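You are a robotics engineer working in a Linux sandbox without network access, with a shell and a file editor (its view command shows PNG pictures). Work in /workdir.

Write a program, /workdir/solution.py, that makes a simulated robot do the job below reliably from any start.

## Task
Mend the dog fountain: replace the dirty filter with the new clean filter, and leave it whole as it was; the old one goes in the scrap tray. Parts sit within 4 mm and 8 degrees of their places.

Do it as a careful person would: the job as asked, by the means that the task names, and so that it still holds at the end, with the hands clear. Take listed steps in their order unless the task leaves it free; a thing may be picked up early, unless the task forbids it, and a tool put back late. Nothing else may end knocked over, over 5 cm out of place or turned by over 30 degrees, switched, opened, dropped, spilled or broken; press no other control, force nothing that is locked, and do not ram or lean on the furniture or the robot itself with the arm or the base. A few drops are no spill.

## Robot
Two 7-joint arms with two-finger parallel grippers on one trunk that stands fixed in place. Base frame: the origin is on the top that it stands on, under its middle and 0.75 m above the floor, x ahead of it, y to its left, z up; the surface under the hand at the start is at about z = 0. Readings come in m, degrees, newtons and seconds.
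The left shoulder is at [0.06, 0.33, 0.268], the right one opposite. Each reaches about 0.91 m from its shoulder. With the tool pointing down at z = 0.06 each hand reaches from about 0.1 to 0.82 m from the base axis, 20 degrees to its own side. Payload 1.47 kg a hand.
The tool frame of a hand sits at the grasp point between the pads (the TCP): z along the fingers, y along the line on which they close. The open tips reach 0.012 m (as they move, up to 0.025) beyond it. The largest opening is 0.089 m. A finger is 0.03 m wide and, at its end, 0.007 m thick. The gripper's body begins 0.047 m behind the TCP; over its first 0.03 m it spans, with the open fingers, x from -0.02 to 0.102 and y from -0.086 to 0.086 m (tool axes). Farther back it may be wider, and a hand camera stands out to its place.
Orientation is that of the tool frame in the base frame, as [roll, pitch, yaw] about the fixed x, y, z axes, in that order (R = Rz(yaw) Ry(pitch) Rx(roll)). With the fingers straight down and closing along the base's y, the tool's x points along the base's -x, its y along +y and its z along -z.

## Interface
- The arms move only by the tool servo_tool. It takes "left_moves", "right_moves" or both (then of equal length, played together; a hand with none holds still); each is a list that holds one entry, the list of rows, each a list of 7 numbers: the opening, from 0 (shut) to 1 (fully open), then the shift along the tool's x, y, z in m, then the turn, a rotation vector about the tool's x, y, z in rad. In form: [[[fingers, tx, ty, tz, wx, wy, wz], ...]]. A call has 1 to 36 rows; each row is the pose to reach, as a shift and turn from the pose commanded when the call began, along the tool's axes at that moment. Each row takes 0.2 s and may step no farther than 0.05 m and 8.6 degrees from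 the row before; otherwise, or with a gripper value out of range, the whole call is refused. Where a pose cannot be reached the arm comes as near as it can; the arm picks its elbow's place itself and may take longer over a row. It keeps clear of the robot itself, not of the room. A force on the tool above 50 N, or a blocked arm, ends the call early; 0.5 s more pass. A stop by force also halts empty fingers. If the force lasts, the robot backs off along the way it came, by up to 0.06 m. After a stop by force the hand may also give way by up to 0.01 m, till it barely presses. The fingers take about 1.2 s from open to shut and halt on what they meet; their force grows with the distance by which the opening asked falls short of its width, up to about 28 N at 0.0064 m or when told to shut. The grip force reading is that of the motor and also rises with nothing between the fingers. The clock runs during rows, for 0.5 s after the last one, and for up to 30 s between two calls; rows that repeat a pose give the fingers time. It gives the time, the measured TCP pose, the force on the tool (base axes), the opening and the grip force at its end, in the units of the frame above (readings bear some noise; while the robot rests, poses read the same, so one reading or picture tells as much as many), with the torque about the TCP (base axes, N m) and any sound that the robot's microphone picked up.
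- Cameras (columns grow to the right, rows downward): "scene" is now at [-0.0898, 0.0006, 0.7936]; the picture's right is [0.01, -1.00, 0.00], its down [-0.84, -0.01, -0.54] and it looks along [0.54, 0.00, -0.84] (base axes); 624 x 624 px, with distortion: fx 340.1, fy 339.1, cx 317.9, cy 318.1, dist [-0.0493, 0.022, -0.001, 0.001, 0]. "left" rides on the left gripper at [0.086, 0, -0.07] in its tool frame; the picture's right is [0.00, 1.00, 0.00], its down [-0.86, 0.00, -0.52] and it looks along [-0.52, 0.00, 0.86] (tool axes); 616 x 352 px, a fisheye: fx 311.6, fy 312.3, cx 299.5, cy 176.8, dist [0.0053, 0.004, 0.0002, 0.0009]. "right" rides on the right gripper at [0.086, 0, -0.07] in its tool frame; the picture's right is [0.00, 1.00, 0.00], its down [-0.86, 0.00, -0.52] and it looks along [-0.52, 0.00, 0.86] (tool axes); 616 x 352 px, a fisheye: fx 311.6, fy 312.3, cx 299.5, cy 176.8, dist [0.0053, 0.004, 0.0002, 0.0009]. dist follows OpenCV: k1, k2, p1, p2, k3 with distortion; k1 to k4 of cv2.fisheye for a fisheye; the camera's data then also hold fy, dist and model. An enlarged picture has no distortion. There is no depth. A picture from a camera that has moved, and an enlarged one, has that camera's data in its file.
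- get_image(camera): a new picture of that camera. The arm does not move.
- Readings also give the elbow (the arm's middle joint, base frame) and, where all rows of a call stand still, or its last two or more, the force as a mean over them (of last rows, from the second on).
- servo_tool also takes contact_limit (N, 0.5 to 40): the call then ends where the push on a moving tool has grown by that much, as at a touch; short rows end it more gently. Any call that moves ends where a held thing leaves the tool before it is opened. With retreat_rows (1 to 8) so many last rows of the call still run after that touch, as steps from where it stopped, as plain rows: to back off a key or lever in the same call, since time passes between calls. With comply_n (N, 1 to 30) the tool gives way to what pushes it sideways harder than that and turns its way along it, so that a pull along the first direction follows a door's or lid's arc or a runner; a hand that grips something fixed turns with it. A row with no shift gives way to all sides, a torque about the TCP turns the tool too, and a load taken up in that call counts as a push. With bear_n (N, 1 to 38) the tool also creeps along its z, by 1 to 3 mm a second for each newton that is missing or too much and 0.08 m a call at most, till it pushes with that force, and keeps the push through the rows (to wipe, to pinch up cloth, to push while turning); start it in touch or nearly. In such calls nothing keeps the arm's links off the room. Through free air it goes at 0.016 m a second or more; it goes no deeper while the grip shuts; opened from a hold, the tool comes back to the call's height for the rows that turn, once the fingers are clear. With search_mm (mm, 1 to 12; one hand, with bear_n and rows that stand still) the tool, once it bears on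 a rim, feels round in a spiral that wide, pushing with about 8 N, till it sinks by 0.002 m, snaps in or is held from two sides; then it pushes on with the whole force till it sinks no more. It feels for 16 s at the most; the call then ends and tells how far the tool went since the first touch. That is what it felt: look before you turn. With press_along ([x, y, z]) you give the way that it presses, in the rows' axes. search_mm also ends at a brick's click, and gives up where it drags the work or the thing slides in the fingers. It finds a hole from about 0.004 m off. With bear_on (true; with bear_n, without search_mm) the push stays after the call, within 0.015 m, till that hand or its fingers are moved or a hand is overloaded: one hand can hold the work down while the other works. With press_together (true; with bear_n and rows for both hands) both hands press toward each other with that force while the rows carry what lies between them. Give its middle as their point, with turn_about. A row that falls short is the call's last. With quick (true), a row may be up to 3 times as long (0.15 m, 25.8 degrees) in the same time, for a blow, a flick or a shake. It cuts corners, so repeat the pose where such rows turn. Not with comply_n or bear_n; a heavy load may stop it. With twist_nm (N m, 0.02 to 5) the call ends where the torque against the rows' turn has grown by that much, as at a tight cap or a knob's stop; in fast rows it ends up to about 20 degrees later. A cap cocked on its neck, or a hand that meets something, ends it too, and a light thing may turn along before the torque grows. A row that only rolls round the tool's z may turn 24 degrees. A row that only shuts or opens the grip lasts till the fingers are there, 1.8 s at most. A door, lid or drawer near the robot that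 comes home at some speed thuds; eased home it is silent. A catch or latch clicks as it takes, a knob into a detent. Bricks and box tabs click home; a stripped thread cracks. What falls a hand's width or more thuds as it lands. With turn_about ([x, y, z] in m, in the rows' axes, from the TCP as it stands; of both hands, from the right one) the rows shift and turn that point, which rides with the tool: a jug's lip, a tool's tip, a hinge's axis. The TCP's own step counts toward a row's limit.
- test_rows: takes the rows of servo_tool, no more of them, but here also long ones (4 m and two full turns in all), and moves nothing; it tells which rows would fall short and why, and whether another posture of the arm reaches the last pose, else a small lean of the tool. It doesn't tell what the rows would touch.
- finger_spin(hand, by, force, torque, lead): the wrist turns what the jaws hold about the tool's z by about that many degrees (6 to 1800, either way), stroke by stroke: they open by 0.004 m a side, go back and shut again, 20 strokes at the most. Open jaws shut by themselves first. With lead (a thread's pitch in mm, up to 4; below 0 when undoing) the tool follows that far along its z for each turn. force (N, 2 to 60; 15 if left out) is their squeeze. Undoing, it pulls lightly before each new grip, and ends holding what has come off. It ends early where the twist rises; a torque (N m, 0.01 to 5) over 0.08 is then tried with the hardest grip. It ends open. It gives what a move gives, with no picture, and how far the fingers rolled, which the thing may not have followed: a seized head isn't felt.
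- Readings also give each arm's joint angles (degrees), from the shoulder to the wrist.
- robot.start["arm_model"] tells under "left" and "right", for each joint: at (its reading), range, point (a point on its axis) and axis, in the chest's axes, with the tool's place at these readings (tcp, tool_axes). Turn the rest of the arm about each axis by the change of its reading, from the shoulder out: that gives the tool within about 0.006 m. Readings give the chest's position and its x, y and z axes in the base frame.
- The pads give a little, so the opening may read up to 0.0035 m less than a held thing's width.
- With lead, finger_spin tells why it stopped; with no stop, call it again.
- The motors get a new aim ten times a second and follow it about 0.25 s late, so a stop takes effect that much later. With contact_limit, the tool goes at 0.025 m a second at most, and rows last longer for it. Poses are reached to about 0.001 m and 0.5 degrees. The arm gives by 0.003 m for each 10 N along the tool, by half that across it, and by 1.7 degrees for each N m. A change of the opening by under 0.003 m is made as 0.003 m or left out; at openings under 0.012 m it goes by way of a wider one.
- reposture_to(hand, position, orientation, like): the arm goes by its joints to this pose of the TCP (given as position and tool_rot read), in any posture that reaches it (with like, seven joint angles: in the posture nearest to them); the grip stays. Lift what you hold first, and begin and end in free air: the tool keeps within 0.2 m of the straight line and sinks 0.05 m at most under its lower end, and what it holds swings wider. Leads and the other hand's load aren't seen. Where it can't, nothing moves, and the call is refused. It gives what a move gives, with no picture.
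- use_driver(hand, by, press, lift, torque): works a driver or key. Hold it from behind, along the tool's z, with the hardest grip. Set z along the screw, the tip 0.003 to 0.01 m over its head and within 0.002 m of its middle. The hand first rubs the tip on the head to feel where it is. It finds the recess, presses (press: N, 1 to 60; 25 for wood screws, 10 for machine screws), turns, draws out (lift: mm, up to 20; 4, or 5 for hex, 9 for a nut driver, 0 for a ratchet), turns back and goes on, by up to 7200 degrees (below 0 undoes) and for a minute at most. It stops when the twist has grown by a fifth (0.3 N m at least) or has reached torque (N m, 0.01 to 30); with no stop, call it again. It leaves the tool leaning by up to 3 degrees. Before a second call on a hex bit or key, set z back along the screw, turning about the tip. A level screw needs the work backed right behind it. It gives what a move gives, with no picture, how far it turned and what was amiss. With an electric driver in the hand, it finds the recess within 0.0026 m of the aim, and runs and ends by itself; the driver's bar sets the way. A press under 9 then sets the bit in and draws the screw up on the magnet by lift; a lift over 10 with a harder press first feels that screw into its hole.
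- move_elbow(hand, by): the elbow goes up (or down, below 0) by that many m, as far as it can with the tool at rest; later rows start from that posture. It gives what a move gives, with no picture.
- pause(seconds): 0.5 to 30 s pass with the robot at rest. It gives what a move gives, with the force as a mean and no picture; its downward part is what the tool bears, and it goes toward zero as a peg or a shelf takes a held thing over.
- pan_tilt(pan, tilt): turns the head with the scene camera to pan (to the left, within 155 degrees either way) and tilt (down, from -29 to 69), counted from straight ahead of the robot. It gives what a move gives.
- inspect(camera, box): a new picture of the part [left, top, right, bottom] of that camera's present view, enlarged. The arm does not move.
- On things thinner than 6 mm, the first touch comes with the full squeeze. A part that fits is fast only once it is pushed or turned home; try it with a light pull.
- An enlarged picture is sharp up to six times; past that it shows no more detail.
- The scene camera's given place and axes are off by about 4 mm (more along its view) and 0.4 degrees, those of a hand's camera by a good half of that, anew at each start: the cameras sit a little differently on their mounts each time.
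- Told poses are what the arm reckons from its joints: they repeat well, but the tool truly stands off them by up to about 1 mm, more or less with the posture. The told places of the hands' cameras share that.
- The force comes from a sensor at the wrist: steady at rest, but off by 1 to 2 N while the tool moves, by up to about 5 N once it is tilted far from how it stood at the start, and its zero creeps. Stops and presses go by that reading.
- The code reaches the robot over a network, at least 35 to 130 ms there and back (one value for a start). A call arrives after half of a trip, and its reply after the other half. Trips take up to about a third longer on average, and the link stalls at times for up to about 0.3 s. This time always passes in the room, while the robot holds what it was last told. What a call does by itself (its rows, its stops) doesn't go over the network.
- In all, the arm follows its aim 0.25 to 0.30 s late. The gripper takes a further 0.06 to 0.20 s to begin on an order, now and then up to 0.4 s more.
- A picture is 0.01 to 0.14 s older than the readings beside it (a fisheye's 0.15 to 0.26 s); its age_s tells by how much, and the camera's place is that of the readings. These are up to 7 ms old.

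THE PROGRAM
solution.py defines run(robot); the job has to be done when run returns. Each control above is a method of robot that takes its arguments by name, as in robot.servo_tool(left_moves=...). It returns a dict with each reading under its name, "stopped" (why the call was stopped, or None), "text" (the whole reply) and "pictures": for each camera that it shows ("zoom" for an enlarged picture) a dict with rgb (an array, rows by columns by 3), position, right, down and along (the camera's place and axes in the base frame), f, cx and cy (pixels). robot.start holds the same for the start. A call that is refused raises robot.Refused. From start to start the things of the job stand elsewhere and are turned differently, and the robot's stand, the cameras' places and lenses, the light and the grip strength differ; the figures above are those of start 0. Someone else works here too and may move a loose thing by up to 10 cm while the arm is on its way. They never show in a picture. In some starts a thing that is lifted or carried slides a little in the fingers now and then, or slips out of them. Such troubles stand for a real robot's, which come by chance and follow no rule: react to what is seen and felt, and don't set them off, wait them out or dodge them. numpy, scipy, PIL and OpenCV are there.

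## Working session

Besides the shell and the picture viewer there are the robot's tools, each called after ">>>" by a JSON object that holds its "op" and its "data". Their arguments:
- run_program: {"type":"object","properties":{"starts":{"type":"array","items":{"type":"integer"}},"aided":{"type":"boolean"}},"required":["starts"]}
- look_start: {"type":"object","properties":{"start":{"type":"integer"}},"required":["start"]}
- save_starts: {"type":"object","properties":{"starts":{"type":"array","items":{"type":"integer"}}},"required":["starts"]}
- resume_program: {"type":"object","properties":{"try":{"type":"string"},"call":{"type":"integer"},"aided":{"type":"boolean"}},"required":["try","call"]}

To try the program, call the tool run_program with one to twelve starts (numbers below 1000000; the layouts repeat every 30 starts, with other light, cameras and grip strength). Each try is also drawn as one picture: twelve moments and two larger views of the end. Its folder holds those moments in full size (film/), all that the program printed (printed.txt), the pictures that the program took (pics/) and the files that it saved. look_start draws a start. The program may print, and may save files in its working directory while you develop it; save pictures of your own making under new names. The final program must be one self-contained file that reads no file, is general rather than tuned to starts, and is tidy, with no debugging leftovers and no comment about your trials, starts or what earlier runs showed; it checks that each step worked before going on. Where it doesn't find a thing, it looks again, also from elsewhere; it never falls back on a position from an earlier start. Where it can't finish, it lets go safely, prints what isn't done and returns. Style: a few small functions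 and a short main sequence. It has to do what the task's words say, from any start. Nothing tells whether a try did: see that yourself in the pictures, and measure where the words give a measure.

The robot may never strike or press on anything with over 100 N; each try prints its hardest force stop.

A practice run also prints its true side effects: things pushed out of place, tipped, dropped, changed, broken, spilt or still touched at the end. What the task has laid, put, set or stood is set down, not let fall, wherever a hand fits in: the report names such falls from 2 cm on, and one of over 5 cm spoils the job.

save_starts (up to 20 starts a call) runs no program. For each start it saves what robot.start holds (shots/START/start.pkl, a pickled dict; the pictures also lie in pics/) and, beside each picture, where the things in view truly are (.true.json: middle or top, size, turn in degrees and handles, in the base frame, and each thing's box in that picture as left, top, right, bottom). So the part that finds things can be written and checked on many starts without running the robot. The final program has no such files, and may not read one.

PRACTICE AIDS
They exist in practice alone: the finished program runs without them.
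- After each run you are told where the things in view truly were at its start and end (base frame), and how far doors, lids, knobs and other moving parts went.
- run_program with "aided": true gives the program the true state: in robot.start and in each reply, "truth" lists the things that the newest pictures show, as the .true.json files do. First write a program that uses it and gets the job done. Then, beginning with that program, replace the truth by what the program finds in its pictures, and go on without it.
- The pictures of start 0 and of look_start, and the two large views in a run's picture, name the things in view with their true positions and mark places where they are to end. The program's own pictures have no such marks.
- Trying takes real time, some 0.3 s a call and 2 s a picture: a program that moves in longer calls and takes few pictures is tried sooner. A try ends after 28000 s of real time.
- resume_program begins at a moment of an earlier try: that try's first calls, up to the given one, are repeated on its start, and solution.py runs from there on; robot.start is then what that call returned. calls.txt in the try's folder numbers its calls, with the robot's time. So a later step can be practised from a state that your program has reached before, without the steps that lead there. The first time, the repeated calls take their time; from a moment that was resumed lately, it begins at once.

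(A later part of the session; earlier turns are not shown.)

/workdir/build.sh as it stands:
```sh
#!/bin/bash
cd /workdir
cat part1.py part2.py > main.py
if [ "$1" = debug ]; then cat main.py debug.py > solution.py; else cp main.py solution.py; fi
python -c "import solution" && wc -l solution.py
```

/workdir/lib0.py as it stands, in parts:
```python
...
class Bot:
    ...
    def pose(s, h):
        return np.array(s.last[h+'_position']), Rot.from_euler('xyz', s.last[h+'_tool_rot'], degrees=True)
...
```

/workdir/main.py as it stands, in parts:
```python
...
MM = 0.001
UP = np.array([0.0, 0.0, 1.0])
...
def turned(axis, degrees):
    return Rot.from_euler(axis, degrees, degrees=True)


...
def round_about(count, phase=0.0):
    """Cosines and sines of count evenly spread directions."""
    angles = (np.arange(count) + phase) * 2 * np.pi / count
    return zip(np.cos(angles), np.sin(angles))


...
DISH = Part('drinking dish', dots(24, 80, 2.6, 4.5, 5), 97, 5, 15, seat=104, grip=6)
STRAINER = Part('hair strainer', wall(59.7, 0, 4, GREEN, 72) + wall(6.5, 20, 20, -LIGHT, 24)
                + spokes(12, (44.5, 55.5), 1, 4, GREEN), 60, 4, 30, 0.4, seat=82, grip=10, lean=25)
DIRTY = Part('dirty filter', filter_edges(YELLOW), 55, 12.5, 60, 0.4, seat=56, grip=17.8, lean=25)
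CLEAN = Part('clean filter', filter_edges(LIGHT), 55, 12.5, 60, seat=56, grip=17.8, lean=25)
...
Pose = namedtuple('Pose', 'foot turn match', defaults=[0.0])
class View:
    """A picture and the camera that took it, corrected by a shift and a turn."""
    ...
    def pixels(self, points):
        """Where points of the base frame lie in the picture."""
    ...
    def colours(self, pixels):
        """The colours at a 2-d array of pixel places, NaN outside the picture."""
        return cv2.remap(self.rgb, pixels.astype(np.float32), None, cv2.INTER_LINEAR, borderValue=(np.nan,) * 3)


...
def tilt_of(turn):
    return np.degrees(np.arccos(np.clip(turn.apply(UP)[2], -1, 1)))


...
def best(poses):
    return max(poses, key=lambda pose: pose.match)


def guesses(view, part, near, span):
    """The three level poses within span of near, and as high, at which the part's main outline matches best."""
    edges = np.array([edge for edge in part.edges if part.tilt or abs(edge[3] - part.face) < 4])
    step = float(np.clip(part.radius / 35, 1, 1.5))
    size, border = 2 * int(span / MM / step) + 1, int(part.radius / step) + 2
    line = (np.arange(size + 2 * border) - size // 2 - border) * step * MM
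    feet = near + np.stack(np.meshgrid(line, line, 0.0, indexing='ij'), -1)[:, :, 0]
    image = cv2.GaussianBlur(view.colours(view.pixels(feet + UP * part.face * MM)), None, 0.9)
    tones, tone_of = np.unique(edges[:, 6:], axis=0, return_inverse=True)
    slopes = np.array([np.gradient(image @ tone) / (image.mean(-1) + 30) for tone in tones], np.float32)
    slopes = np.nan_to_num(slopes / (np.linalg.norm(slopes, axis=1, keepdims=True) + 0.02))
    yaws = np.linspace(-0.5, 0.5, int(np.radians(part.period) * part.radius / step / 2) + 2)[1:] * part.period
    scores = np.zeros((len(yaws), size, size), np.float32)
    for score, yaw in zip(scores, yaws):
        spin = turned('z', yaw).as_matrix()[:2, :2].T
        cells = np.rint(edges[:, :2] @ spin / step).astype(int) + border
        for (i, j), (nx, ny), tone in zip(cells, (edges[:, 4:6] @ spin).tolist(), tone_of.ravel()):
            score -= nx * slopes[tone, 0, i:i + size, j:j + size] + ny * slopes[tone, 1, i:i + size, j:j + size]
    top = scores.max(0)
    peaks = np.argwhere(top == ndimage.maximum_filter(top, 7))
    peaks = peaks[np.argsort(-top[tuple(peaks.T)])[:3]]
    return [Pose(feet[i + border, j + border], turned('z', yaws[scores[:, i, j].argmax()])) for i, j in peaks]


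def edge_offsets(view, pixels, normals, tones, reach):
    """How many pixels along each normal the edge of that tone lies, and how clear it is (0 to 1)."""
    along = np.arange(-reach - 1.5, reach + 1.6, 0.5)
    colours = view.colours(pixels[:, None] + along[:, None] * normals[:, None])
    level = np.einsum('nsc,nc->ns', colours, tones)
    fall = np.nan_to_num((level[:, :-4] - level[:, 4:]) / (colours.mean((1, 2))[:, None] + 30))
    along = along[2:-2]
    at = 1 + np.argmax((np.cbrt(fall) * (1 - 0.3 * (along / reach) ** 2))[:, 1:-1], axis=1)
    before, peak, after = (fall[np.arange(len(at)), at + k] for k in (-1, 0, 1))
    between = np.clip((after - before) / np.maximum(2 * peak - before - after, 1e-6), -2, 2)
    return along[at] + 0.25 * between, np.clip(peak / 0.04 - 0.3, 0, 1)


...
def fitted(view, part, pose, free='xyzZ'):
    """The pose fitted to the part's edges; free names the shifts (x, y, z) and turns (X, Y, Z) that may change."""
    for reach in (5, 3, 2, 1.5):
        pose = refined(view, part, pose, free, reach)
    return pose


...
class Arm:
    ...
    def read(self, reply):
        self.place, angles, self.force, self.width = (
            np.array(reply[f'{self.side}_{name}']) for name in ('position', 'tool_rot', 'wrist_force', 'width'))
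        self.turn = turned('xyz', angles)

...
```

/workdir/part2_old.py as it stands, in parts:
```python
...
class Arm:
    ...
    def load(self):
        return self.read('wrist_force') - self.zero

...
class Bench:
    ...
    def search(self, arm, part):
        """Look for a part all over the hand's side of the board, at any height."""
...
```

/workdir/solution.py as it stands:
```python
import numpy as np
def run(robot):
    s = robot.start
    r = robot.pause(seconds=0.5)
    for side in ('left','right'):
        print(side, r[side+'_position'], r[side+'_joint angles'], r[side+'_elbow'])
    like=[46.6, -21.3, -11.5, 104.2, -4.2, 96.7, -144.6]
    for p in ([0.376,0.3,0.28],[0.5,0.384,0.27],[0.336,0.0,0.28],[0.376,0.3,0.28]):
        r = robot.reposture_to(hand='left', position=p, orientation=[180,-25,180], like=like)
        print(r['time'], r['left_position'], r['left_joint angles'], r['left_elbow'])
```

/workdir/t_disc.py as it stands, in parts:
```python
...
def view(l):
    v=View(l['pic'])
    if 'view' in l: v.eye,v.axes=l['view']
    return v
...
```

View /workdir/pics/v.png

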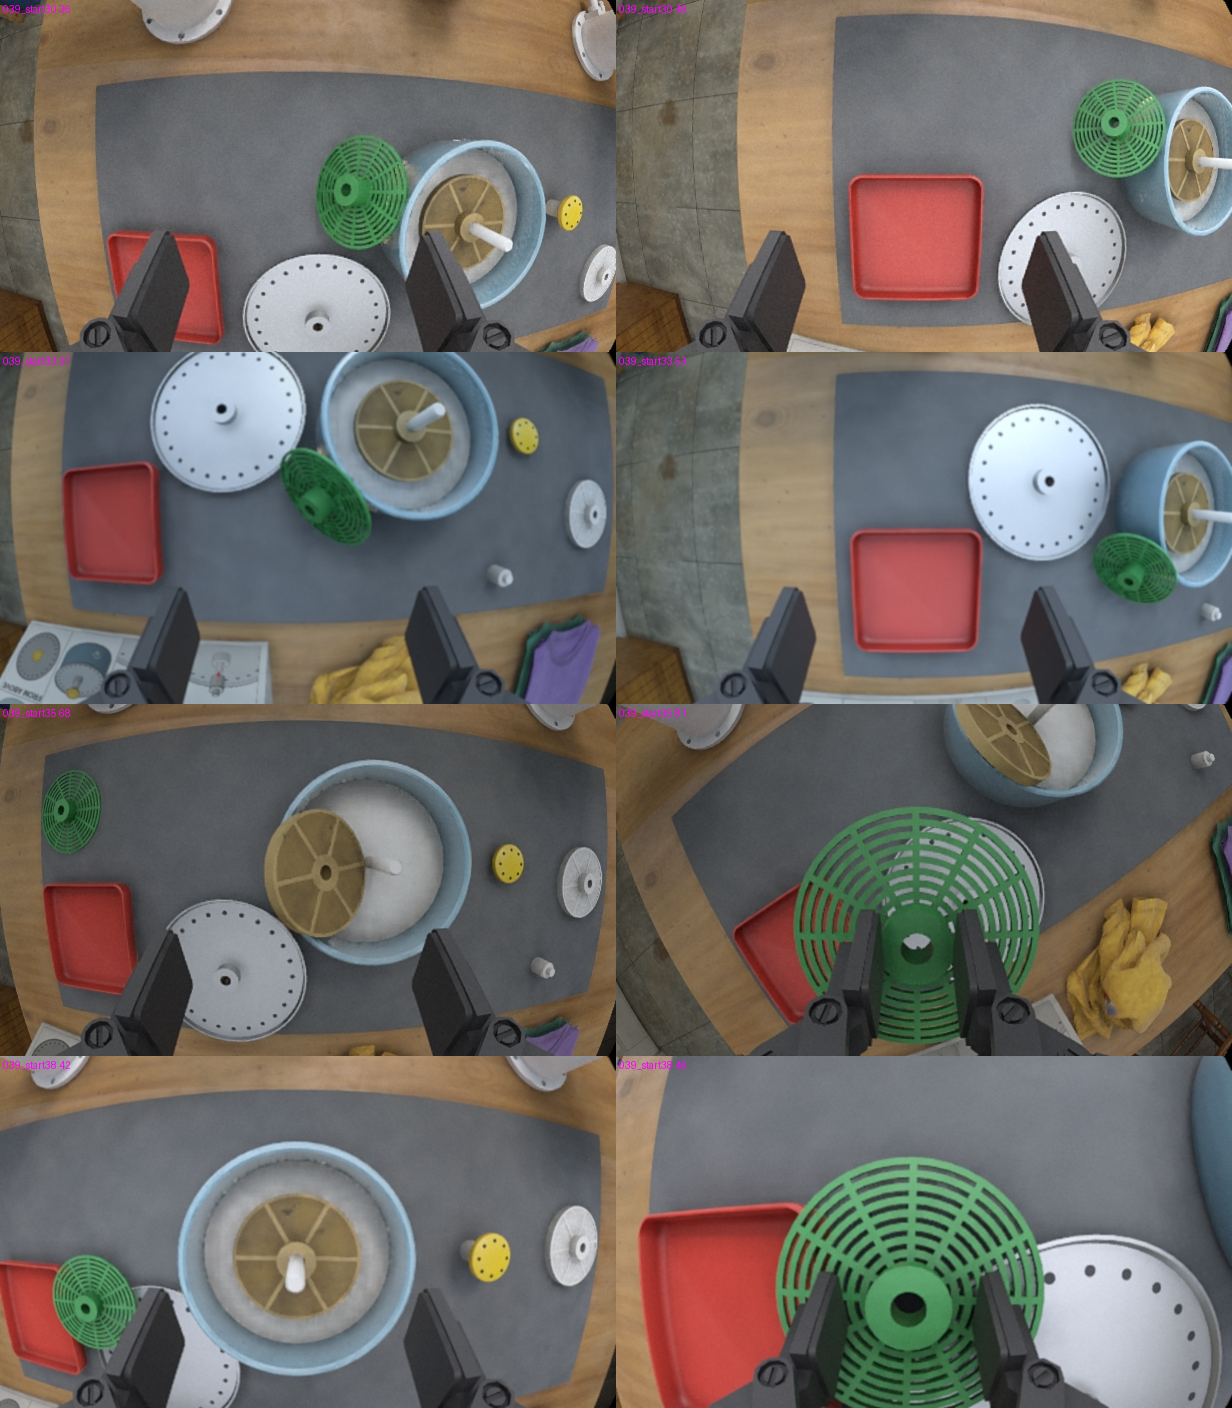

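```bash
cd /workdir && grep -v "slide\|  ! " runs/039_start38/debug.txt | cut -c1-170 | head -75; cat runs/039_start38/film.png >/dev/null
```

```text
[4 8s]   sight spout head #0 [336.1  -0.4 160.2] yaw -0 tilt 0.0 m 1.00 err [ 0.1 -0.4  5.7] tt 0
[10 17s] camera left [-3.5  0.2  4.6] [ 0.1 -0.1  0. ] axis [336.3  -0.3   0. ]
[13 22s]   sight clean filter #3 [333.4 382.5   6.4] yaw -22 tilt 0.0 m 0.98 err [ 0.4 -0.5  0.4] tt 0
[20 33s] camera right [-1.4  1.9  3.2] [-0.6  1.6 -0.3] axis [336.3  -0.2   0. ]
[23 39s]   sight scrap tray #6 [ 435.6 -360.5    8.1] yaw 0 tilt 0.0 m 1.00 err [-0.4 -0.5  1.6] tt 0
[25 42s] MOVE left spout head park
[30 48s]   axis #7 [337.3   0.8] [('drin', '1.00', '103.7')] [0.336, 0.0, 0.077]
[33 51s]   sight spout head #8 [337.1  -0.1 153.9] yaw -0 tilt 0.0 m 1.00 err [ 1.1 -0.1 -0.6] tt 0
[38 55s]   sight spout head #9 [336.2   0.2 154.4] yaw -0 tilt 0.0 m 1.00 err [ 0.2  0.2 -0.1] tt 0
[41 59s]   sight spout head #10 [336.2   0.3 154.4] yaw -0 tilt 0.0 m 0.93 err [ 0.2  0.3 -0.1] tt 0
[43 62s]   sight spout head #11 [335.9  -0.1 154.5] yaw -0 tilt 0.0 m 0.88 err [-0.1 -0.1  0. ] tt 0
[69 88s]   spot [337.3 200.8   6. ]
[74 94s]   hold spout head #12 moved [0.  0.1 0.5] 0.1deg m 0.82 err [-0.6 -0.1  0.3] tt 1
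[77 102s]   hold spout head #13 moved [ 0.2 -0.2 -0.1] 0.0deg m 0.80 err [-0.1 -0.1 -0. ] tt 1
[93 119s]   sight spout head #14 [337.6 200.8  36.5] yaw -0 tilt 0.0 m 1.00 err [-0.4 -0.2  0. ] tt 1
[93 119s] MOVE right drinking dish park
[100 129s]   axis #15 [336.2  -0.4] [('drin', '1.00', '103.6')] [0.336, 0.0, 0.077]
[102 131s]   sight drinking dish #16 [336.1  -0.5 103.7] yaw 0 tilt 0.0 m 1.00 err [ 0.1 -0.5 -0.3] tt 0
[107 137s]   sight drinking dish #17 [337.   -0.2 103.6] yaw -0 tilt 0.0 m 0.93 err [ 1.  -0.2 -0.4] tt 0
[110 141s]   sight drinking dish #18 [336.3  -0.1 103.7] yaw -0 tilt 0.0 m 0.86 err [ 0.3 -0.1 -0.3] tt 0
[113 145s]   sight drinking dish #19 [336.5   0.2 103.9] yaw -0 tilt 0.0 m 0.77 err [ 0.5  0.2 -0.1] tt 0
[128 161s]   spot [ 303.2 -200.4    6. ]
[129 162s] TROUBLE the drinking dish is not in the fingers
[129 162s] INJECTED DROP drinking dish [337.    0.4 199.4]
[130 163s] TROUBLE the drinking dish is not in the fingers
[131 164s] TROUBLE the drinking dish is not in the fingers
[140 177s]   axis #20 [336.   -0.1] [('drin', '1.00', '103.8')] [0.336, 0.0, 0.077]
[142 178s]   sight drinking dish #21 [335.5   0.3 103.6] yaw -0 tilt 0.0 m 1.00 err [-0.5 -0.7 -0.4] tt 0
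[145 183s]   sight drinking dish #22 [336.2   0.3 103.7] yaw -0 tilt 0.0 m 0.93 err [ 0.2 -0.7 -0.3] tt 0
[148 187s]   sight drinking dish #23 [336.1   0.5 103.9] yaw -0 tilt 0.0 m 0.85 err [ 0.1 -0.5 -0.1] tt 0
[151 191s]   sight drinking dish #24 [336.1   0.5 103.9] yaw -0 tilt 0.0 m 0.77 err [ 0.1 -0.5 -0.1] tt 0
[172 212s]   spot [ 478.  -160.1    6. ]
[177 218s]   hold drinking dish #25 moved [-1.3  1.6  1.9] 2.2deg m 0.46 err [0.3 0.3 0.2] tt 1
[180 228s]   hold drinking dish #26 moved [ 1.2 -0.4  0.5] 0.1deg m 0.46 err [ 0.7 -0.3 -0.1] tt 1
[196 244s]   sight drinking dish #27 [ 476.1 -159.9    5.6] yaw 0 tilt 0.0 m 0.91 err [ 0.1  0.1 -0.4] tt 0
[196 244s] MOVE right hair strainer park
[202 252s]   axis #28 [334.9   2.3] [('drin', '0.28', '105.5'), ('bowl', '0.81', '5.9')] [0.335, 0.003, 0.077]
[204 254s]   sight hair strainer #29 [334.7   2.   81.6] yaw -2 tilt 0.0 m 0.66 err [-0.3 -1.  -0.4] tt 0
[208 259s]   sight hair strainer #30 [335.5   2.6  81.5] yaw -1 tilt 0.0 m 0.56 err [ 0.5 -0.4 -0.5] tt 0
[210 263s]   sight hair strainer #31 [335.6   2.6  81.7] yaw -1 tilt 0.0 m 0.51 err [ 0.6 -0.4 -0.3] tt 0
[213 266s]   sight hair strainer #32 [335.5   2.8  81.7] yaw -1 tilt 0.0 m 0.48 err [ 0.5 -0.2 -0.3] tt 0
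[228 283s]   spot [ 264.9 -392.7    6. ]
[229 285s] TROUBLE the hair strainer is not in the fingers
[229 285s] INJECTED DROP hair strainer [335.1   3.5 195.8]
[230 285s] TROUBLE the hair strainer is not in the fingers
[231 286s] TROUBLE the hair strainer is not in the fingers
[241 300s]   axis #33 [334.4   2.9] [('drin', '0.23', '105.8'), ('bowl', '0.89', '5.8')] [0.335, 0.003, 0.077]
[244 303s]   sight hair strainer #34 [334.4   2.5  82.2] yaw -2 tilt 0.0 m 0.67 err [-0.6 -0.5  0.2] tt 0
[249 309s]   sight hair strainer #35 [333.4   2.3  81.2] yaw 0 tilt 0.0 m 0.56 err [-1.6 -0.7 -0.8] tt 0
[251 313s]   sight hair strainer #36 [335.1   2.6  81.6] yaw -2 tilt 0.0 m 0.52 err [ 0.1 -0.4 -0.4] tt 0
[254 316s]   sight hair strainer #37 [335.2   2.8  81.9] yaw -2 tilt 0.0 m 0.49 err [ 0.2 -0.2 -0.1] tt 0
[270 334s]   spot [ 309.4 -322.1    6. ]
[275 341s]   hold hair strainer #38 moved [ 0.2 -0.4  0.3] 0.1deg m 0.53 err [0.4 0.1 0.2] tt 0
[278 351s]   hold hair strainer #39 moved [ 0.2 -0.1  0.1] 0.1deg m 0.58 err [ 0.8 -0.6 -0.4] tt 0
[282 357s] TROUBLE the hair strainer finds no level place
[396 457s]   spot [ 404.4 -242.1    6. ]
[401 462s]   hold hair strainer #40 moved [ 3.1 -0.1  0.2] 12.4deg m 0.59 err [ 1.3 -0.1  0. ] tt 13
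[404 472s]   hold hair strainer #41 moved [-0.4  0.3  0. ] 0.2deg m 0.64 err [ 0.6 -0.6 -0.8] tt 1
[406 476s] TROUBLE the right hand cannot get to [ 0.4 -0.2  0.1]
[427 499s]   axis #42 [334.7   2.4] [('drin', '0.21', '104.9'), ('bowl', '0.90', '5.8')] [0.335, 0.003, 0.077]
[430 504s]   sight hair strainer #43 [ 403.7 -244.2   25.7] yaw -2 tilt 10.5 m 0.81 err [-0.1 -0.4  1.5] tt 9
[434 513s]   sight hair strainer #44 [ 404.6 -243.9   24.2] yaw -2 tilt 9.9 m 0.84 err [ 0.8 -0.2  0. ] tt 9
[437 518s]   sight hair strainer #45 [ 404.4 -244.4   20.8] yaw -3 tilt 11.6 m 0.52 err [ 1.5 -0.8 -3.4] tt 9
[439 520s]   sight hair strainer #46 [ 404.8 -245.5   21.4] yaw -4 tilt 8.5 m 0.44 err [ 1.8 -2.4 -2.7] tt 10
[555 624s]   spot [ 509.7 -267.6    6. ]
[560 629s]   hold hair strainer #47 moved [  3.2  -1.5 -10.9] 5.7deg m 0.58 err [  4.9  -1.5 -13.3] tt 6
[563 638s]   hold hair strainer #48 moved [ 0.2  0.  -0.2] 0.1deg m 0.59 err [  3.8  -0.8 -14. ] tt 1
[567 644s] TROUBLE the hair strainer finds no level place
[580 661s]   spot [ 214.7 -157.6    6. ]
[584 667s]   hold hair strainer #49 moved [-0.1  0.2  0.2] 1.4deg m 0.55 err [  3.4  -0.2 -13.6] tt 0
[587 676s]   hold hair strainer #50 moved [-0.1  0.3 -0. ] 0.2deg m 0.54 err [  3.   -0.3 -14.4] tt 1
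[601 691s] TROUBLE the hair strainer finds no level place
[617 711s]   axis #51 [334.4   2.4] [('drin', '0.23', '97.7'), ('bowl', '0.89', '5.5')] [0.335, 0.003, 0.077]
[620 716s]   sight hair strainer #52 NONE [ 577.  -394.9  -42.2] yaw -1 tilt 0.0 m 0.12 
[621 716s]   sight hair strainer #53 NONE [ 557.5 -302.9  122.4] yaw -4 tilt 0.0 m 0.15 
```

```bash
cd /workdir && sed -n '/MOVE left spout tube park/,/MOVE right/p' runs/039_start35/debug.txt | cut -c1-150 | grep -v "  ! " | head -70
```

```text
[106 124s] MOVE left spout tube park
[113 132s]   axis #15 [335.4  -1.3] [('drin', '0.88', '103.8')] [0.336, 0.0, 0.077]
[115 134s]   axis #16 [335.4  -1.4] [('drin', '1.00', '103.8')] [0.336, 0.0, 0.077]
[115 134s]   sight spout tube #16 [335.4  -1.4 124. ] yaw 0 tilt 0.0 m 0.00 err [-0.6 -1.4  0. ] tt 0
[120 138s]   axis #17 [334.6  -1.2] [('drin', '0.99', '103.3')] [0.336, 0.0, 0.077]
[120 138s]   sight spout tube #17 [334.6  -1.2 124. ] yaw 0 tilt 0.0 m 0.00 err [-1.4 -1.2  0. ] tt 0
[123 141s]   axis #18 [334.8  -1.1] [('drin', '0.89', '103.5')] [0.336, 0.0, 0.077]
[123 141s]   sight spout tube #18 [334.8  -1.1 124. ] yaw 0 tilt 0.0 m 0.00 err [-1.2 -1.1  0. ] tt 0
[126 145s]   axis #19 [334.4  -0.9] [('drin', '0.81', '103.4')] [0.336, 0.0, 0.077]
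[126 145s]   sight spout tube #19 [334.4  -0.9 124. ] yaw 0 tilt 0.0 m 0.00 err [-1.6 -0.9  0. ] tt 0
[138 155s]   slide l 168.7 16 True [334.8  -0.3 168.8] load [-1.3  2.8 -1.6] foot 136.1
[151 167s]   slide l 188.7 14 True [335.5  -0.3 189.8] load [ 0.1  0.1 -0.1] foot 157.1
[151 167s]   spot [454.4 159.1   6. ]
[157 180s] TROUBLE the spout tube is not in the fingers
[157 180s] INJECTED DROP spout tube [455.6 158.4  46.3]
[158 181s] TROUBLE the spout tube is not in the fingers
[159 182s] TROUBLE the spout tube is not in the fingers
[170 196s]   axis #21 [335.1  -1.3] [('drin', '1.00', '103.8')] [0.336, 0.0, 0.077]
[173 199s]   sight spout tube #22 [456.2 157.1   5.3] yaw -0 tilt 0.0 m 1.00 err [-0.8 -0.9 -0.7] tt 0
[173 199s]   SHIFT spout tube [456.2 160.7  46.7] yaw 270 lean 35 > -35 w 24 left 0.0 clash 46
[173 199s]   spot [430.1 243.7   6. ]
[204 250s]   slide l 66.5 4 True [430.4 244.2  66.2] load [ 0.3  0.1 -0.3] foot None
[214 258s]   slide l 56.2 4 True [430.4 243.9  56. ] load [ 0.4  0.2 -0.2] foot None
[226 268s]   slide l 46.0 4 False [430.6 243.3  46.5] load [-1.9  0.   5.6] foot None
[238 282s]   sight spout tube #23 [429.6 244.9   3.5] yaw 0 tilt 0.0 m 0.95 err [-0.4 -1.1 -2.5] tt 0
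[243 293s]   sight spout tube #24 [428.9 244.8   6. ] yaw -0 tilt 0.0 m 0.95 err [-1.1 -1.2 -0. ] tt 0
[245 296s]   sight spout tube #25 [428.8 244.9   6.2] yaw 0 tilt 0.0 m 0.82 err [-1.2 -1.1  0.2] tt 0
[248 299s]   sight spout tube #26 [429.2 245.    6.2] yaw 0 tilt 0.0 m 0.86 err [-0.8 -1.   0.2] tt 0
[262 311s]   slide l 52.0 16 True [429.8 245.   52.5] load [ 0.1  0.  -0.3] foot 18.7
[274 326s]   slide l 162.5 14 True [430.1 245.1 162.8] load [ 0.1 -0.1 -0.4] foot 129.0
[274 326s]   spot [425.1 238.7   6. ]
[285 342s]   slide l 33.8 4 False [425.7 238.2  55.4] load [-2.4  0.6  5.9] foot 21.6
[285 342s] TROUBLE the spout tube finds no level place
[297 357s]   slide l 165.4 14 True [425.5 238.8 165.6] load [-0.2 -0.1 -0.2] foot 131.8
[297 357s]   spot [520.1 213.7   6. ]
[309 375s]   slide l 33.8 4 False [520.5 213.   55.2] load [-1.1  0.5  5.2] foot 21.4
[309 375s] TROUBLE the spout tube finds no level place
[309 375s]   slide l 29.8 4 False [520.5 213.   55.2] load [-1.1  0.5  5.2] foot 21.4
[323 392s]   axis #31 [335.4  -1.2] [('drin', '1.00', '104.0')] [0.336, 0.0, 0.077]
[326 396s]   sight spout tube #32 [520.1 212.3   5.1] yaw 0 tilt 0.0 m 1.00 err [ 0.1 -1.7 -0.9] tt 0
[326 396s]   SHIFT spout tube [520.1 212.3  45.4] yaw 180 lean 0 > 0 w 24 left 0.0 clash 46
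[326 396s]   spot [490.4 293.8   6. ]
[354 441s]   slide l 65.7 4 True [490.1 292.7  65.6] load [-0.1  0.  -0.1] foot None
[365 450s]   slide l 55.6 4 True [490.4 292.9  55.4] load [0.7 0.2 1.2] foot None
[367 451s]   slide l 45.4 4 False [490.5 292.9  55.4] load [-0.9  0.3  5.3] foot None
[380 466s]   sight spout tube #33 [492.  293.6  -0.5] yaw -0 tilt 0.0 m 0.97 err [ 1.  -1.4 -6.5] tt 0
[384 476s]   sight spout tube #34 [489.8 293.6   5.2] yaw 0 tilt 0.0 m 1.00 err [-1.2 -1.4 -0.8] tt 0
[387 480s]   sight spout tube #35 [490.8 293.7   5.9] yaw -0 tilt 0.0 m 0.80 err [-0.2 -1.3 -0.1] tt 0
[390 483s]   sight spout tube #36 [490.9 294.    6. ] yaw 0 tilt 0.0 m 0.83 err [-0.1 -1.   0. ] tt 0
[405 496s]   slide l 50.2 16 True [491.6 293.1  51. ] load [-0.1  0.2 -0.3] foot 18.8
[417 510s]   slide l 161.0 14 True [491.9 292.3 161.1] load [ 0.   0.2 -0.2] foot 128.9
[417 510s]   spot [490.4 293.8   6. ]
[435 533s]   slide l 32.2 4 False [491.4 292.7  38.2] load [-1.   0.2  6.1] foot 6.0
[444 540s]   sight spout tube #39 [489.  291.7   6.1] yaw -0 tilt 0.0 m 0.85 err [-1.  -1.3  0.1] tt 0
[444 540s] MOVE right drinking dish park
```

```bash
cd /workdir && python - <<'E'
import re,glob
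n=0
for f in sorted(glob.glob('runs/03[89]*/debug.txt')+glob.glob('runs/040*/debug.txt')):
    for l in open(f):
        m=re.search(r'hold (.*?) #(\d+) moved \[(.*?)\] ([\d.]+)deg m ([\d.]+)(.*)',l)
        if m:
            n+=1; v=[float(x) for x in m[3].split()]
            if max(map(abs,v))>2.0 or float(m[4])>3: print(f[5:16],l.strip()[:150])
print(n)
E
```

```text
039_start38 [401 462s]   hold hair strainer #40 moved [ 3.1 -0.1  0.2] 12.4deg m 0.59 err [ 1.3 -0.1  0. ] tt 13
039_start38 [560 629s]   hold hair strainer #47 moved [  3.2  -1.5 -10.9] 5.7deg m 0.58 err [  4.9  -1.5 -13.3] tt 6
040_start42 [137 158s]   hold drinking dish #20 moved [ 1.1  0.7 -0.2] 7.2deg m 0.80
040_start43 [218 240s]   hold drinking dish #28 moved [-0.1 -0.6 -2.6] 0.1deg m 0.75
040_start43 [335 382s]   hold dirty filter #45 moved [0.1 0.  0.6] 3.3deg m 0.54
040_start43 [847 959s]   hold spout head #96 moved [-0.1 -0.7  1.1] 6.7deg m 0.91
040_start44 [164 208s]   hold drinking dish #26 moved [ 0.5  0.2 -3.2] 0.5deg m 0.75
040_start44 [215 266s]   hold hair strainer #33 moved [ 0.4  0.9 -0.5] 5.1deg m 0.56
040_start44 [273 340s]   hold dirty filter #42 moved [ 0.9  0.3 -1.1] 3.6deg m 0.45
040_start45 [462 540s]   hold drinking dish #62 moved [-0.1 -0.3 -6.2] 0.6deg m 0.77
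040_start47 [967 1133s]   hold spout head #94 moved [-1.5  0.2  0.7] 4.3deg m 0.91
040_start50 [317 405s]   hold clean filter #46 moved [-0.4  0.3 -0.3] 4.1deg m 0.70
040_start50 [516 664s]   hold drinking dish #72 moved [ 0.1 -0.4 -5.1] 0.0deg m 0.76
040_start51 [317 394s]   hold clean filter #46 moved [-0.5  0.4 -0.4] 3.2deg m 0.73
040_start54 [252 322s]   hold dirty filter #38 moved [ 0.9 -0.1  0.6] 3.2deg m 0.42
207
```

```bash
cd /workdir && python - <<'E'
import re
s=open('part1.py').read()
old=s[s.index('def guesses('):s.index('def edge_offsets')]
new=old.replace('def guesses(view, part, near, span):','def guesses(view, part, near, span, slope=Rot.identity()):')
new=new.replace('"""The three level poses within span of near, and as high, at which the part\'s main outline matches best."""','"""The three poses within span of near, on a level or sloping plane, at which the main outline matches best."""')
new=new.replace("""    feet = near + np.stack(np.meshgrid(line, line, 0.0, indexing='ij'), -1)[:, :, 0]
    image = cv2.GaussianBlur(view.colours(view.pixels(feet + UP * part.face * MM)), None, 0.9)""","""    feet = near + np.stack(np.meshgrid(line, line, 0.0, indexing='ij'), -1)[:, :, 0] @ slope.as_matrix().T
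    image = cv2.GaussianBlur(view.colours(view.pixels(feet + slope.apply(UP) * part.face * MM)), None, 0.9)""")
new=new.replace("Pose(feet[i + border, j + border], turned('z', yaws[scores[:, i, j].argmax()])) for i, j in peaks]","Pose(feet[i + border, j + border], slope * turned('z', yaws[scores[:, i, j].argmax()])) for i, j in peaks]")
s=s.replace(old,new)
open('part1.py','w').write(s)
E
./build.sh
cat > t_rim.py <<'E'
import sys, pickle, time
from main import *
np.set_printoptions(linewidth=200, suppress=True, precision=1)

def rims(view, radius):
    """Poses, at any tilt, of circles of that radius that run along the long edges of a view; the best come first."""
    line = np.linspace(-1.5, 1.5, 800)
    rays = np.stack(np.meshgrid(line, line, -1.0), -1)[:, :, 0]
    edges = cv2.Canny(np.nan_to_num(view.colours(view.pixels(view.eye + rays))).astype(np.uint8), 25, 70)
    near_edge = cv2.dilate(edges, None) > 0
    poses = []
    for contour, length in product(cv2.findContours(edges, cv2.RETR_LIST, cv2.CHAIN_APPROX_NONE)[0], (120, 240, 480)):
        for start in range(0, len(contour) - length, length // 4):
            arc = rays[tuple(contour[start:start + length, 0].T[::-1])]
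            cone = np.linalg.svd((arc[:, :, None] * arc[:, None]).reshape(-1, 9)[:, [0, 1, 2, 4, 5, 8]], full_matrices=False)[2][-1]
            cone = cone[[[0, 1, 2], [1, 3, 4], [2, 4, 5]]] * (1 + np.eye(3))
            (low, mid, high), axes = np.linalg.eigh(cone * -np.sign(np.linalg.det(cone)))
            if mid <= 0: continue
            along, across = axes.T[[0, 2]] * np.sqrt([[mid - low], [high - mid]] / (high - low))
            for side in (-1, 1):
                normal, middle = along + side * across, (high * along + side * low * across) * radius * MM / np.sqrt(-low * high)
                normal, middle = normal * np.sign(normal[2]), middle * -np.sign(middle[2])
                if 0 < view.eye[2] + middle[2] < 0.18:
                    slope = Rot.align_vectors([normal], [UP])[0]
                    ring = middle + slope.apply([[c, s, 0] for c, s in round_about(90)]) * radius * MM
                    cells = np.rint((ring[:, 1::-1] / -ring[:, 2:] + 1.5) * 799 / 3).clip(0, 799).astype(int)
                    poses.append(Pose(view.eye + middle, slope, near_edge[tuple(cells.T)].mean()))
    return sorted(poses, key=lambda pose: -pose.match)

def leaning(view, part, n=40):
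    R = rims(view, part.radius); out=[]; done=[]
    for k, rim in enumerate(R):
        if any(np.linalg.norm(rim.foot - o.foot) < 0.004 and (rim.turn.inv() * o.turn).magnitude() < 0.07 for o in done): continue
        done.append(rim)
        g = guesses(view, part, rim.foot - rim.turn.apply(UP) * part.face * MM, 0.01, rim.turn)[0]
        out.append((fitted(view, part, g, 'xyzXYZ'), len(done), rim))
        if len(done) >= n: break
    return len(R), sorted(out, key=lambda o: -o[0].match)

def cases():
    for d, part, idx in (('039_start30', STRAINER, (35, 36, 37, 38, 41, 45, 49)), ('039_start33', STRAINER, (36, 37, 38, 40, 41, 44, 53)), ('039_start38', STRAINER, (42, 43, 44)), ('039_start35', DIRTY, (67, 68, 69)), ('040_start52', DISH, (33, 34, 35, 36, 37, 39))):
        L = pickle.load(open(f'runs/{d}/log.pkl', 'rb'))
        for i in idx: yield d, i, part.name, L[i]
P = {p.name: p for p in (STRAINER, DIRTY, DISH, CLEAN)}
def job(c):
    d, i, name, l = c; part = P[name]; t0 = time.time()
    n, out = leaning(View(l['pic']), part); t = l['truth'].get(name)
    s = f"{d} {i} n{n} {time.time() - t0:.1f}s tt {t and t['tilt']}"
    for p, k, rim in out[:2]:
        c = p.foot + p.turn.apply(UP) * 0.01
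        s += f" | #{k} rim{rim.match:.2f} m{p.match:.2f} tilt {tilt_of(p.turn):.0f} {(c - (t['centre'] if t else 0)) * 1000}"
    return s
if __name__ == '__main__':
    from multiprocessing import Pool
    for o in Pool(2).map(job, list(cases())): print(o)
E
OMP_NUM_THREADS=1 python t_rim.py
```

```text
836 solution.py
039_start30 35 n312 2.2s tt 50 | #16 rim0.86 m0.21 tilt 13 [ 36.8 127.7  -4.9] | #21 rim0.83 m0.20 tilt 16 [ 41.3 136.6  -5.2]
039_start30 36 n224 2.1s tt 50 | #30 rim0.68 m0.22 tilt 29 [ 98.6 207.   28.1] | #27 rim0.68 m0.21 tilt 21 [ 60.8 168.6  67.1]
039_start30 37 n238 2.0s tt 50 | #34 rim0.68 m0.20 tilt 29 [ 62.  224.6  30.1] | #20 rim0.71 m0.20 tilt 30 [105.5 214.6  19.2]
039_start30 38 n963 2.1s tt 50 | #1 rim0.86 m0.43 tilt 55 [ -7.1  30.7 -42.6] | #2 rim0.80 m0.35 tilt 46 [ -7.1   1.2 -37.4]
039_start30 41 n231 2.2s tt 50 | #36 rim0.74 m0.21 tilt 40 [ 68.1 250.4 -10.1] | #22 rim0.78 m0.21 tilt 32 [ 43.6 217.5  22.8]
039_start30 45 n243 2.2s tt 50 | #7 rim0.99 m0.74 tilt 51 [-0.2 -1.8  0.7] | #8 rim0.99 m0.62 tilt 50 [-0.5 -2.2 -8.2]
039_start30 49 n215 2.1s tt 50 | #5 rim0.98 m0.83 tilt 51 [-0.8 -1.4  2.8] | #10 rim0.94 m0.83 tilt 51 [-0.9 -1.3  2.7]
039_start33 36 n325 2.1s tt 64 | #20 rim0.73 m0.48 tilt 60 [ 23.3  -4.3 -28.5] | #17 rim0.76 m0.47 tilt 60 [ 23.7  -3.  -27.2]
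039_start33 37 n265 2.2s tt 64 | #28 rim0.73 m0.27 tilt 46 [-76.6  95.  -24.2] | #19 rim0.80 m0.25 tilt 46 [-75.6  94.8 -22.4]
039_start33 38 n292 2.0s tt 64 | #5 rim0.96 m0.71 tilt 65 [ 3.1  2.  -4.9] | #6 rim0.96 m0.61 tilt 58 [-12.7  19.8  -5. ]
039_start33 40 n246 2.0s tt 64 | #12 rim0.76 m0.25 tilt 52 [-62.8 -56.9 129.1] | #10 rim0.78 m0.25 tilt 52 [-61.5 -60.6 120.9]
039_start33 41 n213 1.9s tt 64 | #7 rim0.93 m0.75 tilt 65 [ 2.   1.7 -2.9] | #4 rim0.98 m0.74 tilt 65 [ 2.   1.8 -2.9]
039_start33 44 n280 2.1s tt 64 | #25 rim0.76 m0.30 tilt 50 [  23.3 -292.2   25.3] | #2 rim0.91 m0.25 tilt 47 [-75.2  94.4 -22.4]
039_start33 53 n206 1.9s tt 64 | #38 rim0.64 m0.24 tilt 87 [ -56.8 -251.2   94.4] | #27 rim0.69 m0.14 tilt 60 [-93.3  33.   35.4]
039_start38 42 n299 2.0s tt 9 | #4 rim0.99 m0.72 tilt 9 [ 1.5 -2.9  4.8] | #16 rim0.87 m0.72 tilt 9 [ 1.5 -2.9  4.8]
039_start38 43 n181 2.0s tt 9 | #1 rim1.00 m0.81 tilt 10 [ 0.9 -2.8  5.2] | #8 rim0.90 m0.81 tilt 11 [ 0.9 -2.8  5.3]
039_start38 44 n156 2.0s tt 9 | #5 rim0.82 m0.47 tilt 20 [ 15.3 -28.  -14.3] | #4 rim0.83 m0.42 tilt 34 [ -1.5  -4.1 -17.6]
039_start35 67 n279 2.3s tt 140 | #12 rim0.94 m0.65 tilt 5 [ -85.1 -330.7  -72.9] | #34 rim0.72 m0.64 tilt 5 [ -85.2 -331.1  -73.2]
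039_start35 68 n232 2.5s tt 140 | #1 rim1.00 m0.46 tilt 0 [ 15.9 434.2 -72.6] | #23 rim0.69 m0.46 tilt 0 [ 15.9 434.5 -72.8]
039_start35 69 n259 2.6s tt 140 | #5 rim1.00 m0.73 tilt 4 [ -80.9 -320.6  -59.6] | #4 rim1.00 m0.72 tilt 90 [ -79.3 -310.9  -63.9]
040_start52 33 n126 2.0s tt None | #9 rim0.64 m0.92 tilt 25 [335.9   7.5 154.5] | #15 rim0.61 m0.91 tilt 25 [335.9   7.5 154.5]
040_start52 34 n87 2.0s tt None | #8 rim0.77 m1.00 tilt 25 [335.8   7.4 154.5] | #11 rim0.69 m1.00 tilt 25 [335.8   7.4 154.5]
040_start52 35 n103 2.0s tt None | #10 rim0.79 m0.99 tilt 25 [335.9   7.4 154.5] | #11 rim0.78 m0.99 tilt 25 [335.9   7.4 154.5]
040_start52 36 n121 2.1s tt None | #7 rim0.68 m0.43 tilt 23 [330.3  17.4 137.7] | #3 rim0.73 m0.42 tilt 64 [ 145.6 -448.2   46.4]
040_start52 37 n143 2.1s tt None | #2 rim0.99 m0.99 tilt 25 [335.6   7.5 154.6] | #6 rim0.92 m0.99 tilt 25 [335.7   7.5 154.6]
040_start52 39 n137 2.2s tt None | #13 rim0.72 m0.90 tilt 25 [335.7   7.4 154.4] | #5 rim0.92 m0.90 tilt 25 [335.7   7.4 154.4]
```

```bash
cd /workdir && python - <<'E'
s=open('t_rim.py').read()
s=s.replace("def rims(view, radius):","def rims(view, part):\n    radius = part.radius")
s=s.replace("""    edges = cv2.Canny(np.nan_to_num(view.colours(view.pixels(view.eye + rays))).astype(np.uint8), 25, 70)""",
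"""    image = np.nan_to_num(view.colours(view.pixels(view.eye + rays))) @ part.edges[0][6:]
    edges = cv2.Canny(*(np.gradient(cv2.GaussianBlur(image, None, SIG) * 100)[k].astype(np.int16) for k in (1, 0)), LO, HI, L2gradient=True)""")
s=s.replace("rims(view, part.radius)","rims(view, part)")
s=s.replace("np.set_printoptions","SIG, LO, HI = map(float, sys.argv[1:4])\nnp.set_printoptions")
s=s.replace("out[:2]","out[:1]")
open('t_rim.py','w').write(s)
E
for a in "2 80 200" "3 60 150"; do echo == $a; OMP_NUM_THREADS=1 python t_rim.py $a; done
```

```text
== 2 80 200
039_start30 35 n28 1.5s tt 50 | #4 rim0.56 m0.64 tilt 51 [-0.3 -2.7 -0.3]
039_start30 36 n36 1.4s tt 50 | #13 rim0.64 m0.82 tilt 51 [-0.7 -1.8  1.2]
039_start30 37 n49 1.8s tt 50 | #17 rim0.59 m0.81 tilt 51 [-0.4 -1.5  1.1]
039_start30 38 n89 2.2s tt 50 | #21 rim0.39 m0.59 tilt 51 [-0.3 -1.4  0.7]
039_start30 41 n40 1.6s tt 50 | #17 rim0.61 m0.76 tilt 51 [-0.3 -1.8  1.1]
039_start30 45 n30 0.9s tt 50 | #7 rim0.74 m0.75 tilt 51 [-0.2 -1.8  0.7]
039_start30 49 n46 2.0s tt 50 | #22 rim0.59 m0.84 tilt 51 [-0.9 -1.4  2.7]
039_start33 36 n14 0.8s tt 64 | #14 rim0.06 m0.28 tilt 66 [  -1.6 -154.8   67.8]
039_start33 37 n62 2.0s tt 64 | #5 rim0.99 m0.73 tilt 65 [ 3.   2.2 -5. ]
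039_start33 38 n58 2.0s tt 64 | #3 rim0.98 m0.71 tilt 65 [ 3.1  2.  -4.9]
039_start33 40 n16 1.0s tt 64 | #4 rim0.37 m0.54 tilt 65 [-0.4  1.1 -1.5]
039_start33 41 n50 2.2s tt 64 | #20 rim0.53 m0.77 tilt 65 [ 2.   1.8 -3. ]
039_start33 44 n64 1.9s tt 64 | #3 rim1.00 m0.72 tilt 65 [ 3.   1.8 -5. ]
039_start33 53 n48 2.0s tt 64 | #8 rim0.66 m0.79 tilt 65 [ 2.4  1.8 -3. ]
039_start38 42 n33 1.4s tt 9 | #4 rim0.64 m0.72 tilt 9 [ 1.5 -2.9  4.8]
039_start38 43 n34 1.3s tt 9 | #12 rim0.62 m0.81 tilt 11 [ 0.9 -2.8  5.3]
039_start38 44 n85 2.2s tt 9 | #29 rim0.72 m0.86 tilt 10 [ 1.4 -1.7  3.9]
039_start35 67 n224 2.5s tt 140 | #15 rim0.61 m0.71 tilt 41 [-1.9  7.9  9.9]
039_start35 68 n190 2.3s tt 140 | #19 rim0.60 m0.82 tilt 41 [-2.6  8.6 10.2]
039_start35 69 n181 2.3s tt 140 | #14 rim0.67 m0.82 tilt 41 [-2.4  8.7 10.1]
040_start52 33 n148 2.1s tt None | #26 rim0.54 m0.93 tilt 25 [335.9   7.5 154.6]
040_start52 34 n98 2.3s tt None | #2 rim0.77 m1.00 tilt 25 [335.8   7.4 154.5]
040_start52 35 n105 1.9s tt None | #1 rim0.81 m0.99 tilt 25 [335.9   7.4 154.5]
040_start52 36 n96 2.3s tt None | #3 rim0.71 m0.47 tilt 57 [ 510.5 -122.2   98.7]
040_start52 37 n135 2.2s tt None | #4 rim0.96 m0.99 tilt 25 [335.7   7.5 154.6]
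040_start52 39 n157 2.3s tt None | #16 rim0.60 m0.90 tilt 25 [335.8   7.3 154.7]
== 3 60 150
039_start30 35 n32 1.6s tt 50 | #4 rim0.57 m0.64 tilt 51 [-0.4 -2.7 -0.3]
039_start30 36 n36 1.3s tt 50 | #5 rim0.67 m0.82 tilt 51 [-0.7 -1.8  1.2]
039_start30 37 n32 1.2s tt 50 | #12 rim0.58 m0.81 tilt 51 [-0.4 -1.5  1.1]
039_start30 38 n81 2.2s tt 50 | #18 rim0.49 m0.59 tilt 51 [-0.3 -1.4  0.7]
039_start30 41 n28 1.3s tt 50 | #8 rim0.68 m0.73 tilt 51 [-0.3 -1.8  0.9]
039_start30 45 n34 1.3s tt 50 | #12 rim0.70 m0.74 tilt 51 [-0.2 -1.8  0.7]
039_start30 49 n44 2.1s tt 50 | #5 rim0.72 m0.86 tilt 51 [-0.9 -1.4  2.8]
039_start33 36 n18 0.9s tt 64 | #5 rim0.18 m0.35 tilt 61 [-44.6  12.7  75.3]
039_start33 37 n56 2.2s tt 64 | #3 rim0.94 m0.73 tilt 65 [ 3.   2.2 -5.1]
039_start33 38 n58 2.2s tt 64 | #1 rim1.00 m0.73 tilt 65 [ 3.1  2.  -5.2]
039_start33 40 n24 1.3s tt 64 | #2 rim0.53 m0.57 tilt 64 [  5.8   0.1 -13.9]
039_start33 41 n50 2.2s tt 64 | #13 rim0.54 m0.77 tilt 65 [ 2.   1.8 -3. ]
039_start33 44 n66 2.2s tt 64 | #1 rim1.00 m0.71 tilt 65 [ 3.   1.8 -5. ]
039_start33 53 n48 2.0s tt 64 | #1 rim1.00 m0.78 tilt 65 [ 2.4  1.8 -3. ]
039_start38 42 n29 1.3s tt 9 | #6 rim0.64 m0.71 tilt 9 [ 1.5 -3.   4.7]
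039_start38 43 n40 1.4s tt 9 | #8 rim0.63 m0.81 tilt 10 [ 0.9 -2.8  5.3]
039_start38 44 n64 2.1s tt 9 | #2 rim0.73 m0.86 tilt 10 [ 1.4 -1.7  3.9]
039_start35 67 n210 2.2s tt 140 | #8 rim0.77 m0.71 tilt 41 [-1.9  7.9  9.8]
039_start35 68 n172 2.2s tt 140 | #19 rim0.61 m0.81 tilt 41 [-2.6  8.6 10.3]
039_start35 69 n185 2.3s tt 140 | #24 rim0.59 m0.82 tilt 41 [-2.4  8.7 10.1]
040_start52 33 n150 2.2s tt None | #23 rim0.62 m0.93 tilt 25 [335.7   7.6 154.5]
040_start52 34 n92 2.1s tt None | #3 rim0.80 m1.00 tilt 25 [335.8   7.4 154.5]
040_start52 35 n101 1.9s tt None | #2 rim0.73 m0.99 tilt 25 [335.9   7.4 154.5]
040_start52 36 n98 2.3s tt None | #1 rim0.83 m0.48 tilt 57 [567.6 -97.   10.1]
040_start52 37 n104 2.2s tt None | #4 rim0.92 m0.99 tilt 25 [335.7   7.5 154.6]
040_start52 39 n146 2.3s tt None | #27 rim0.60 m0.91 tilt 25 [335.7   7.4 154.4]
```

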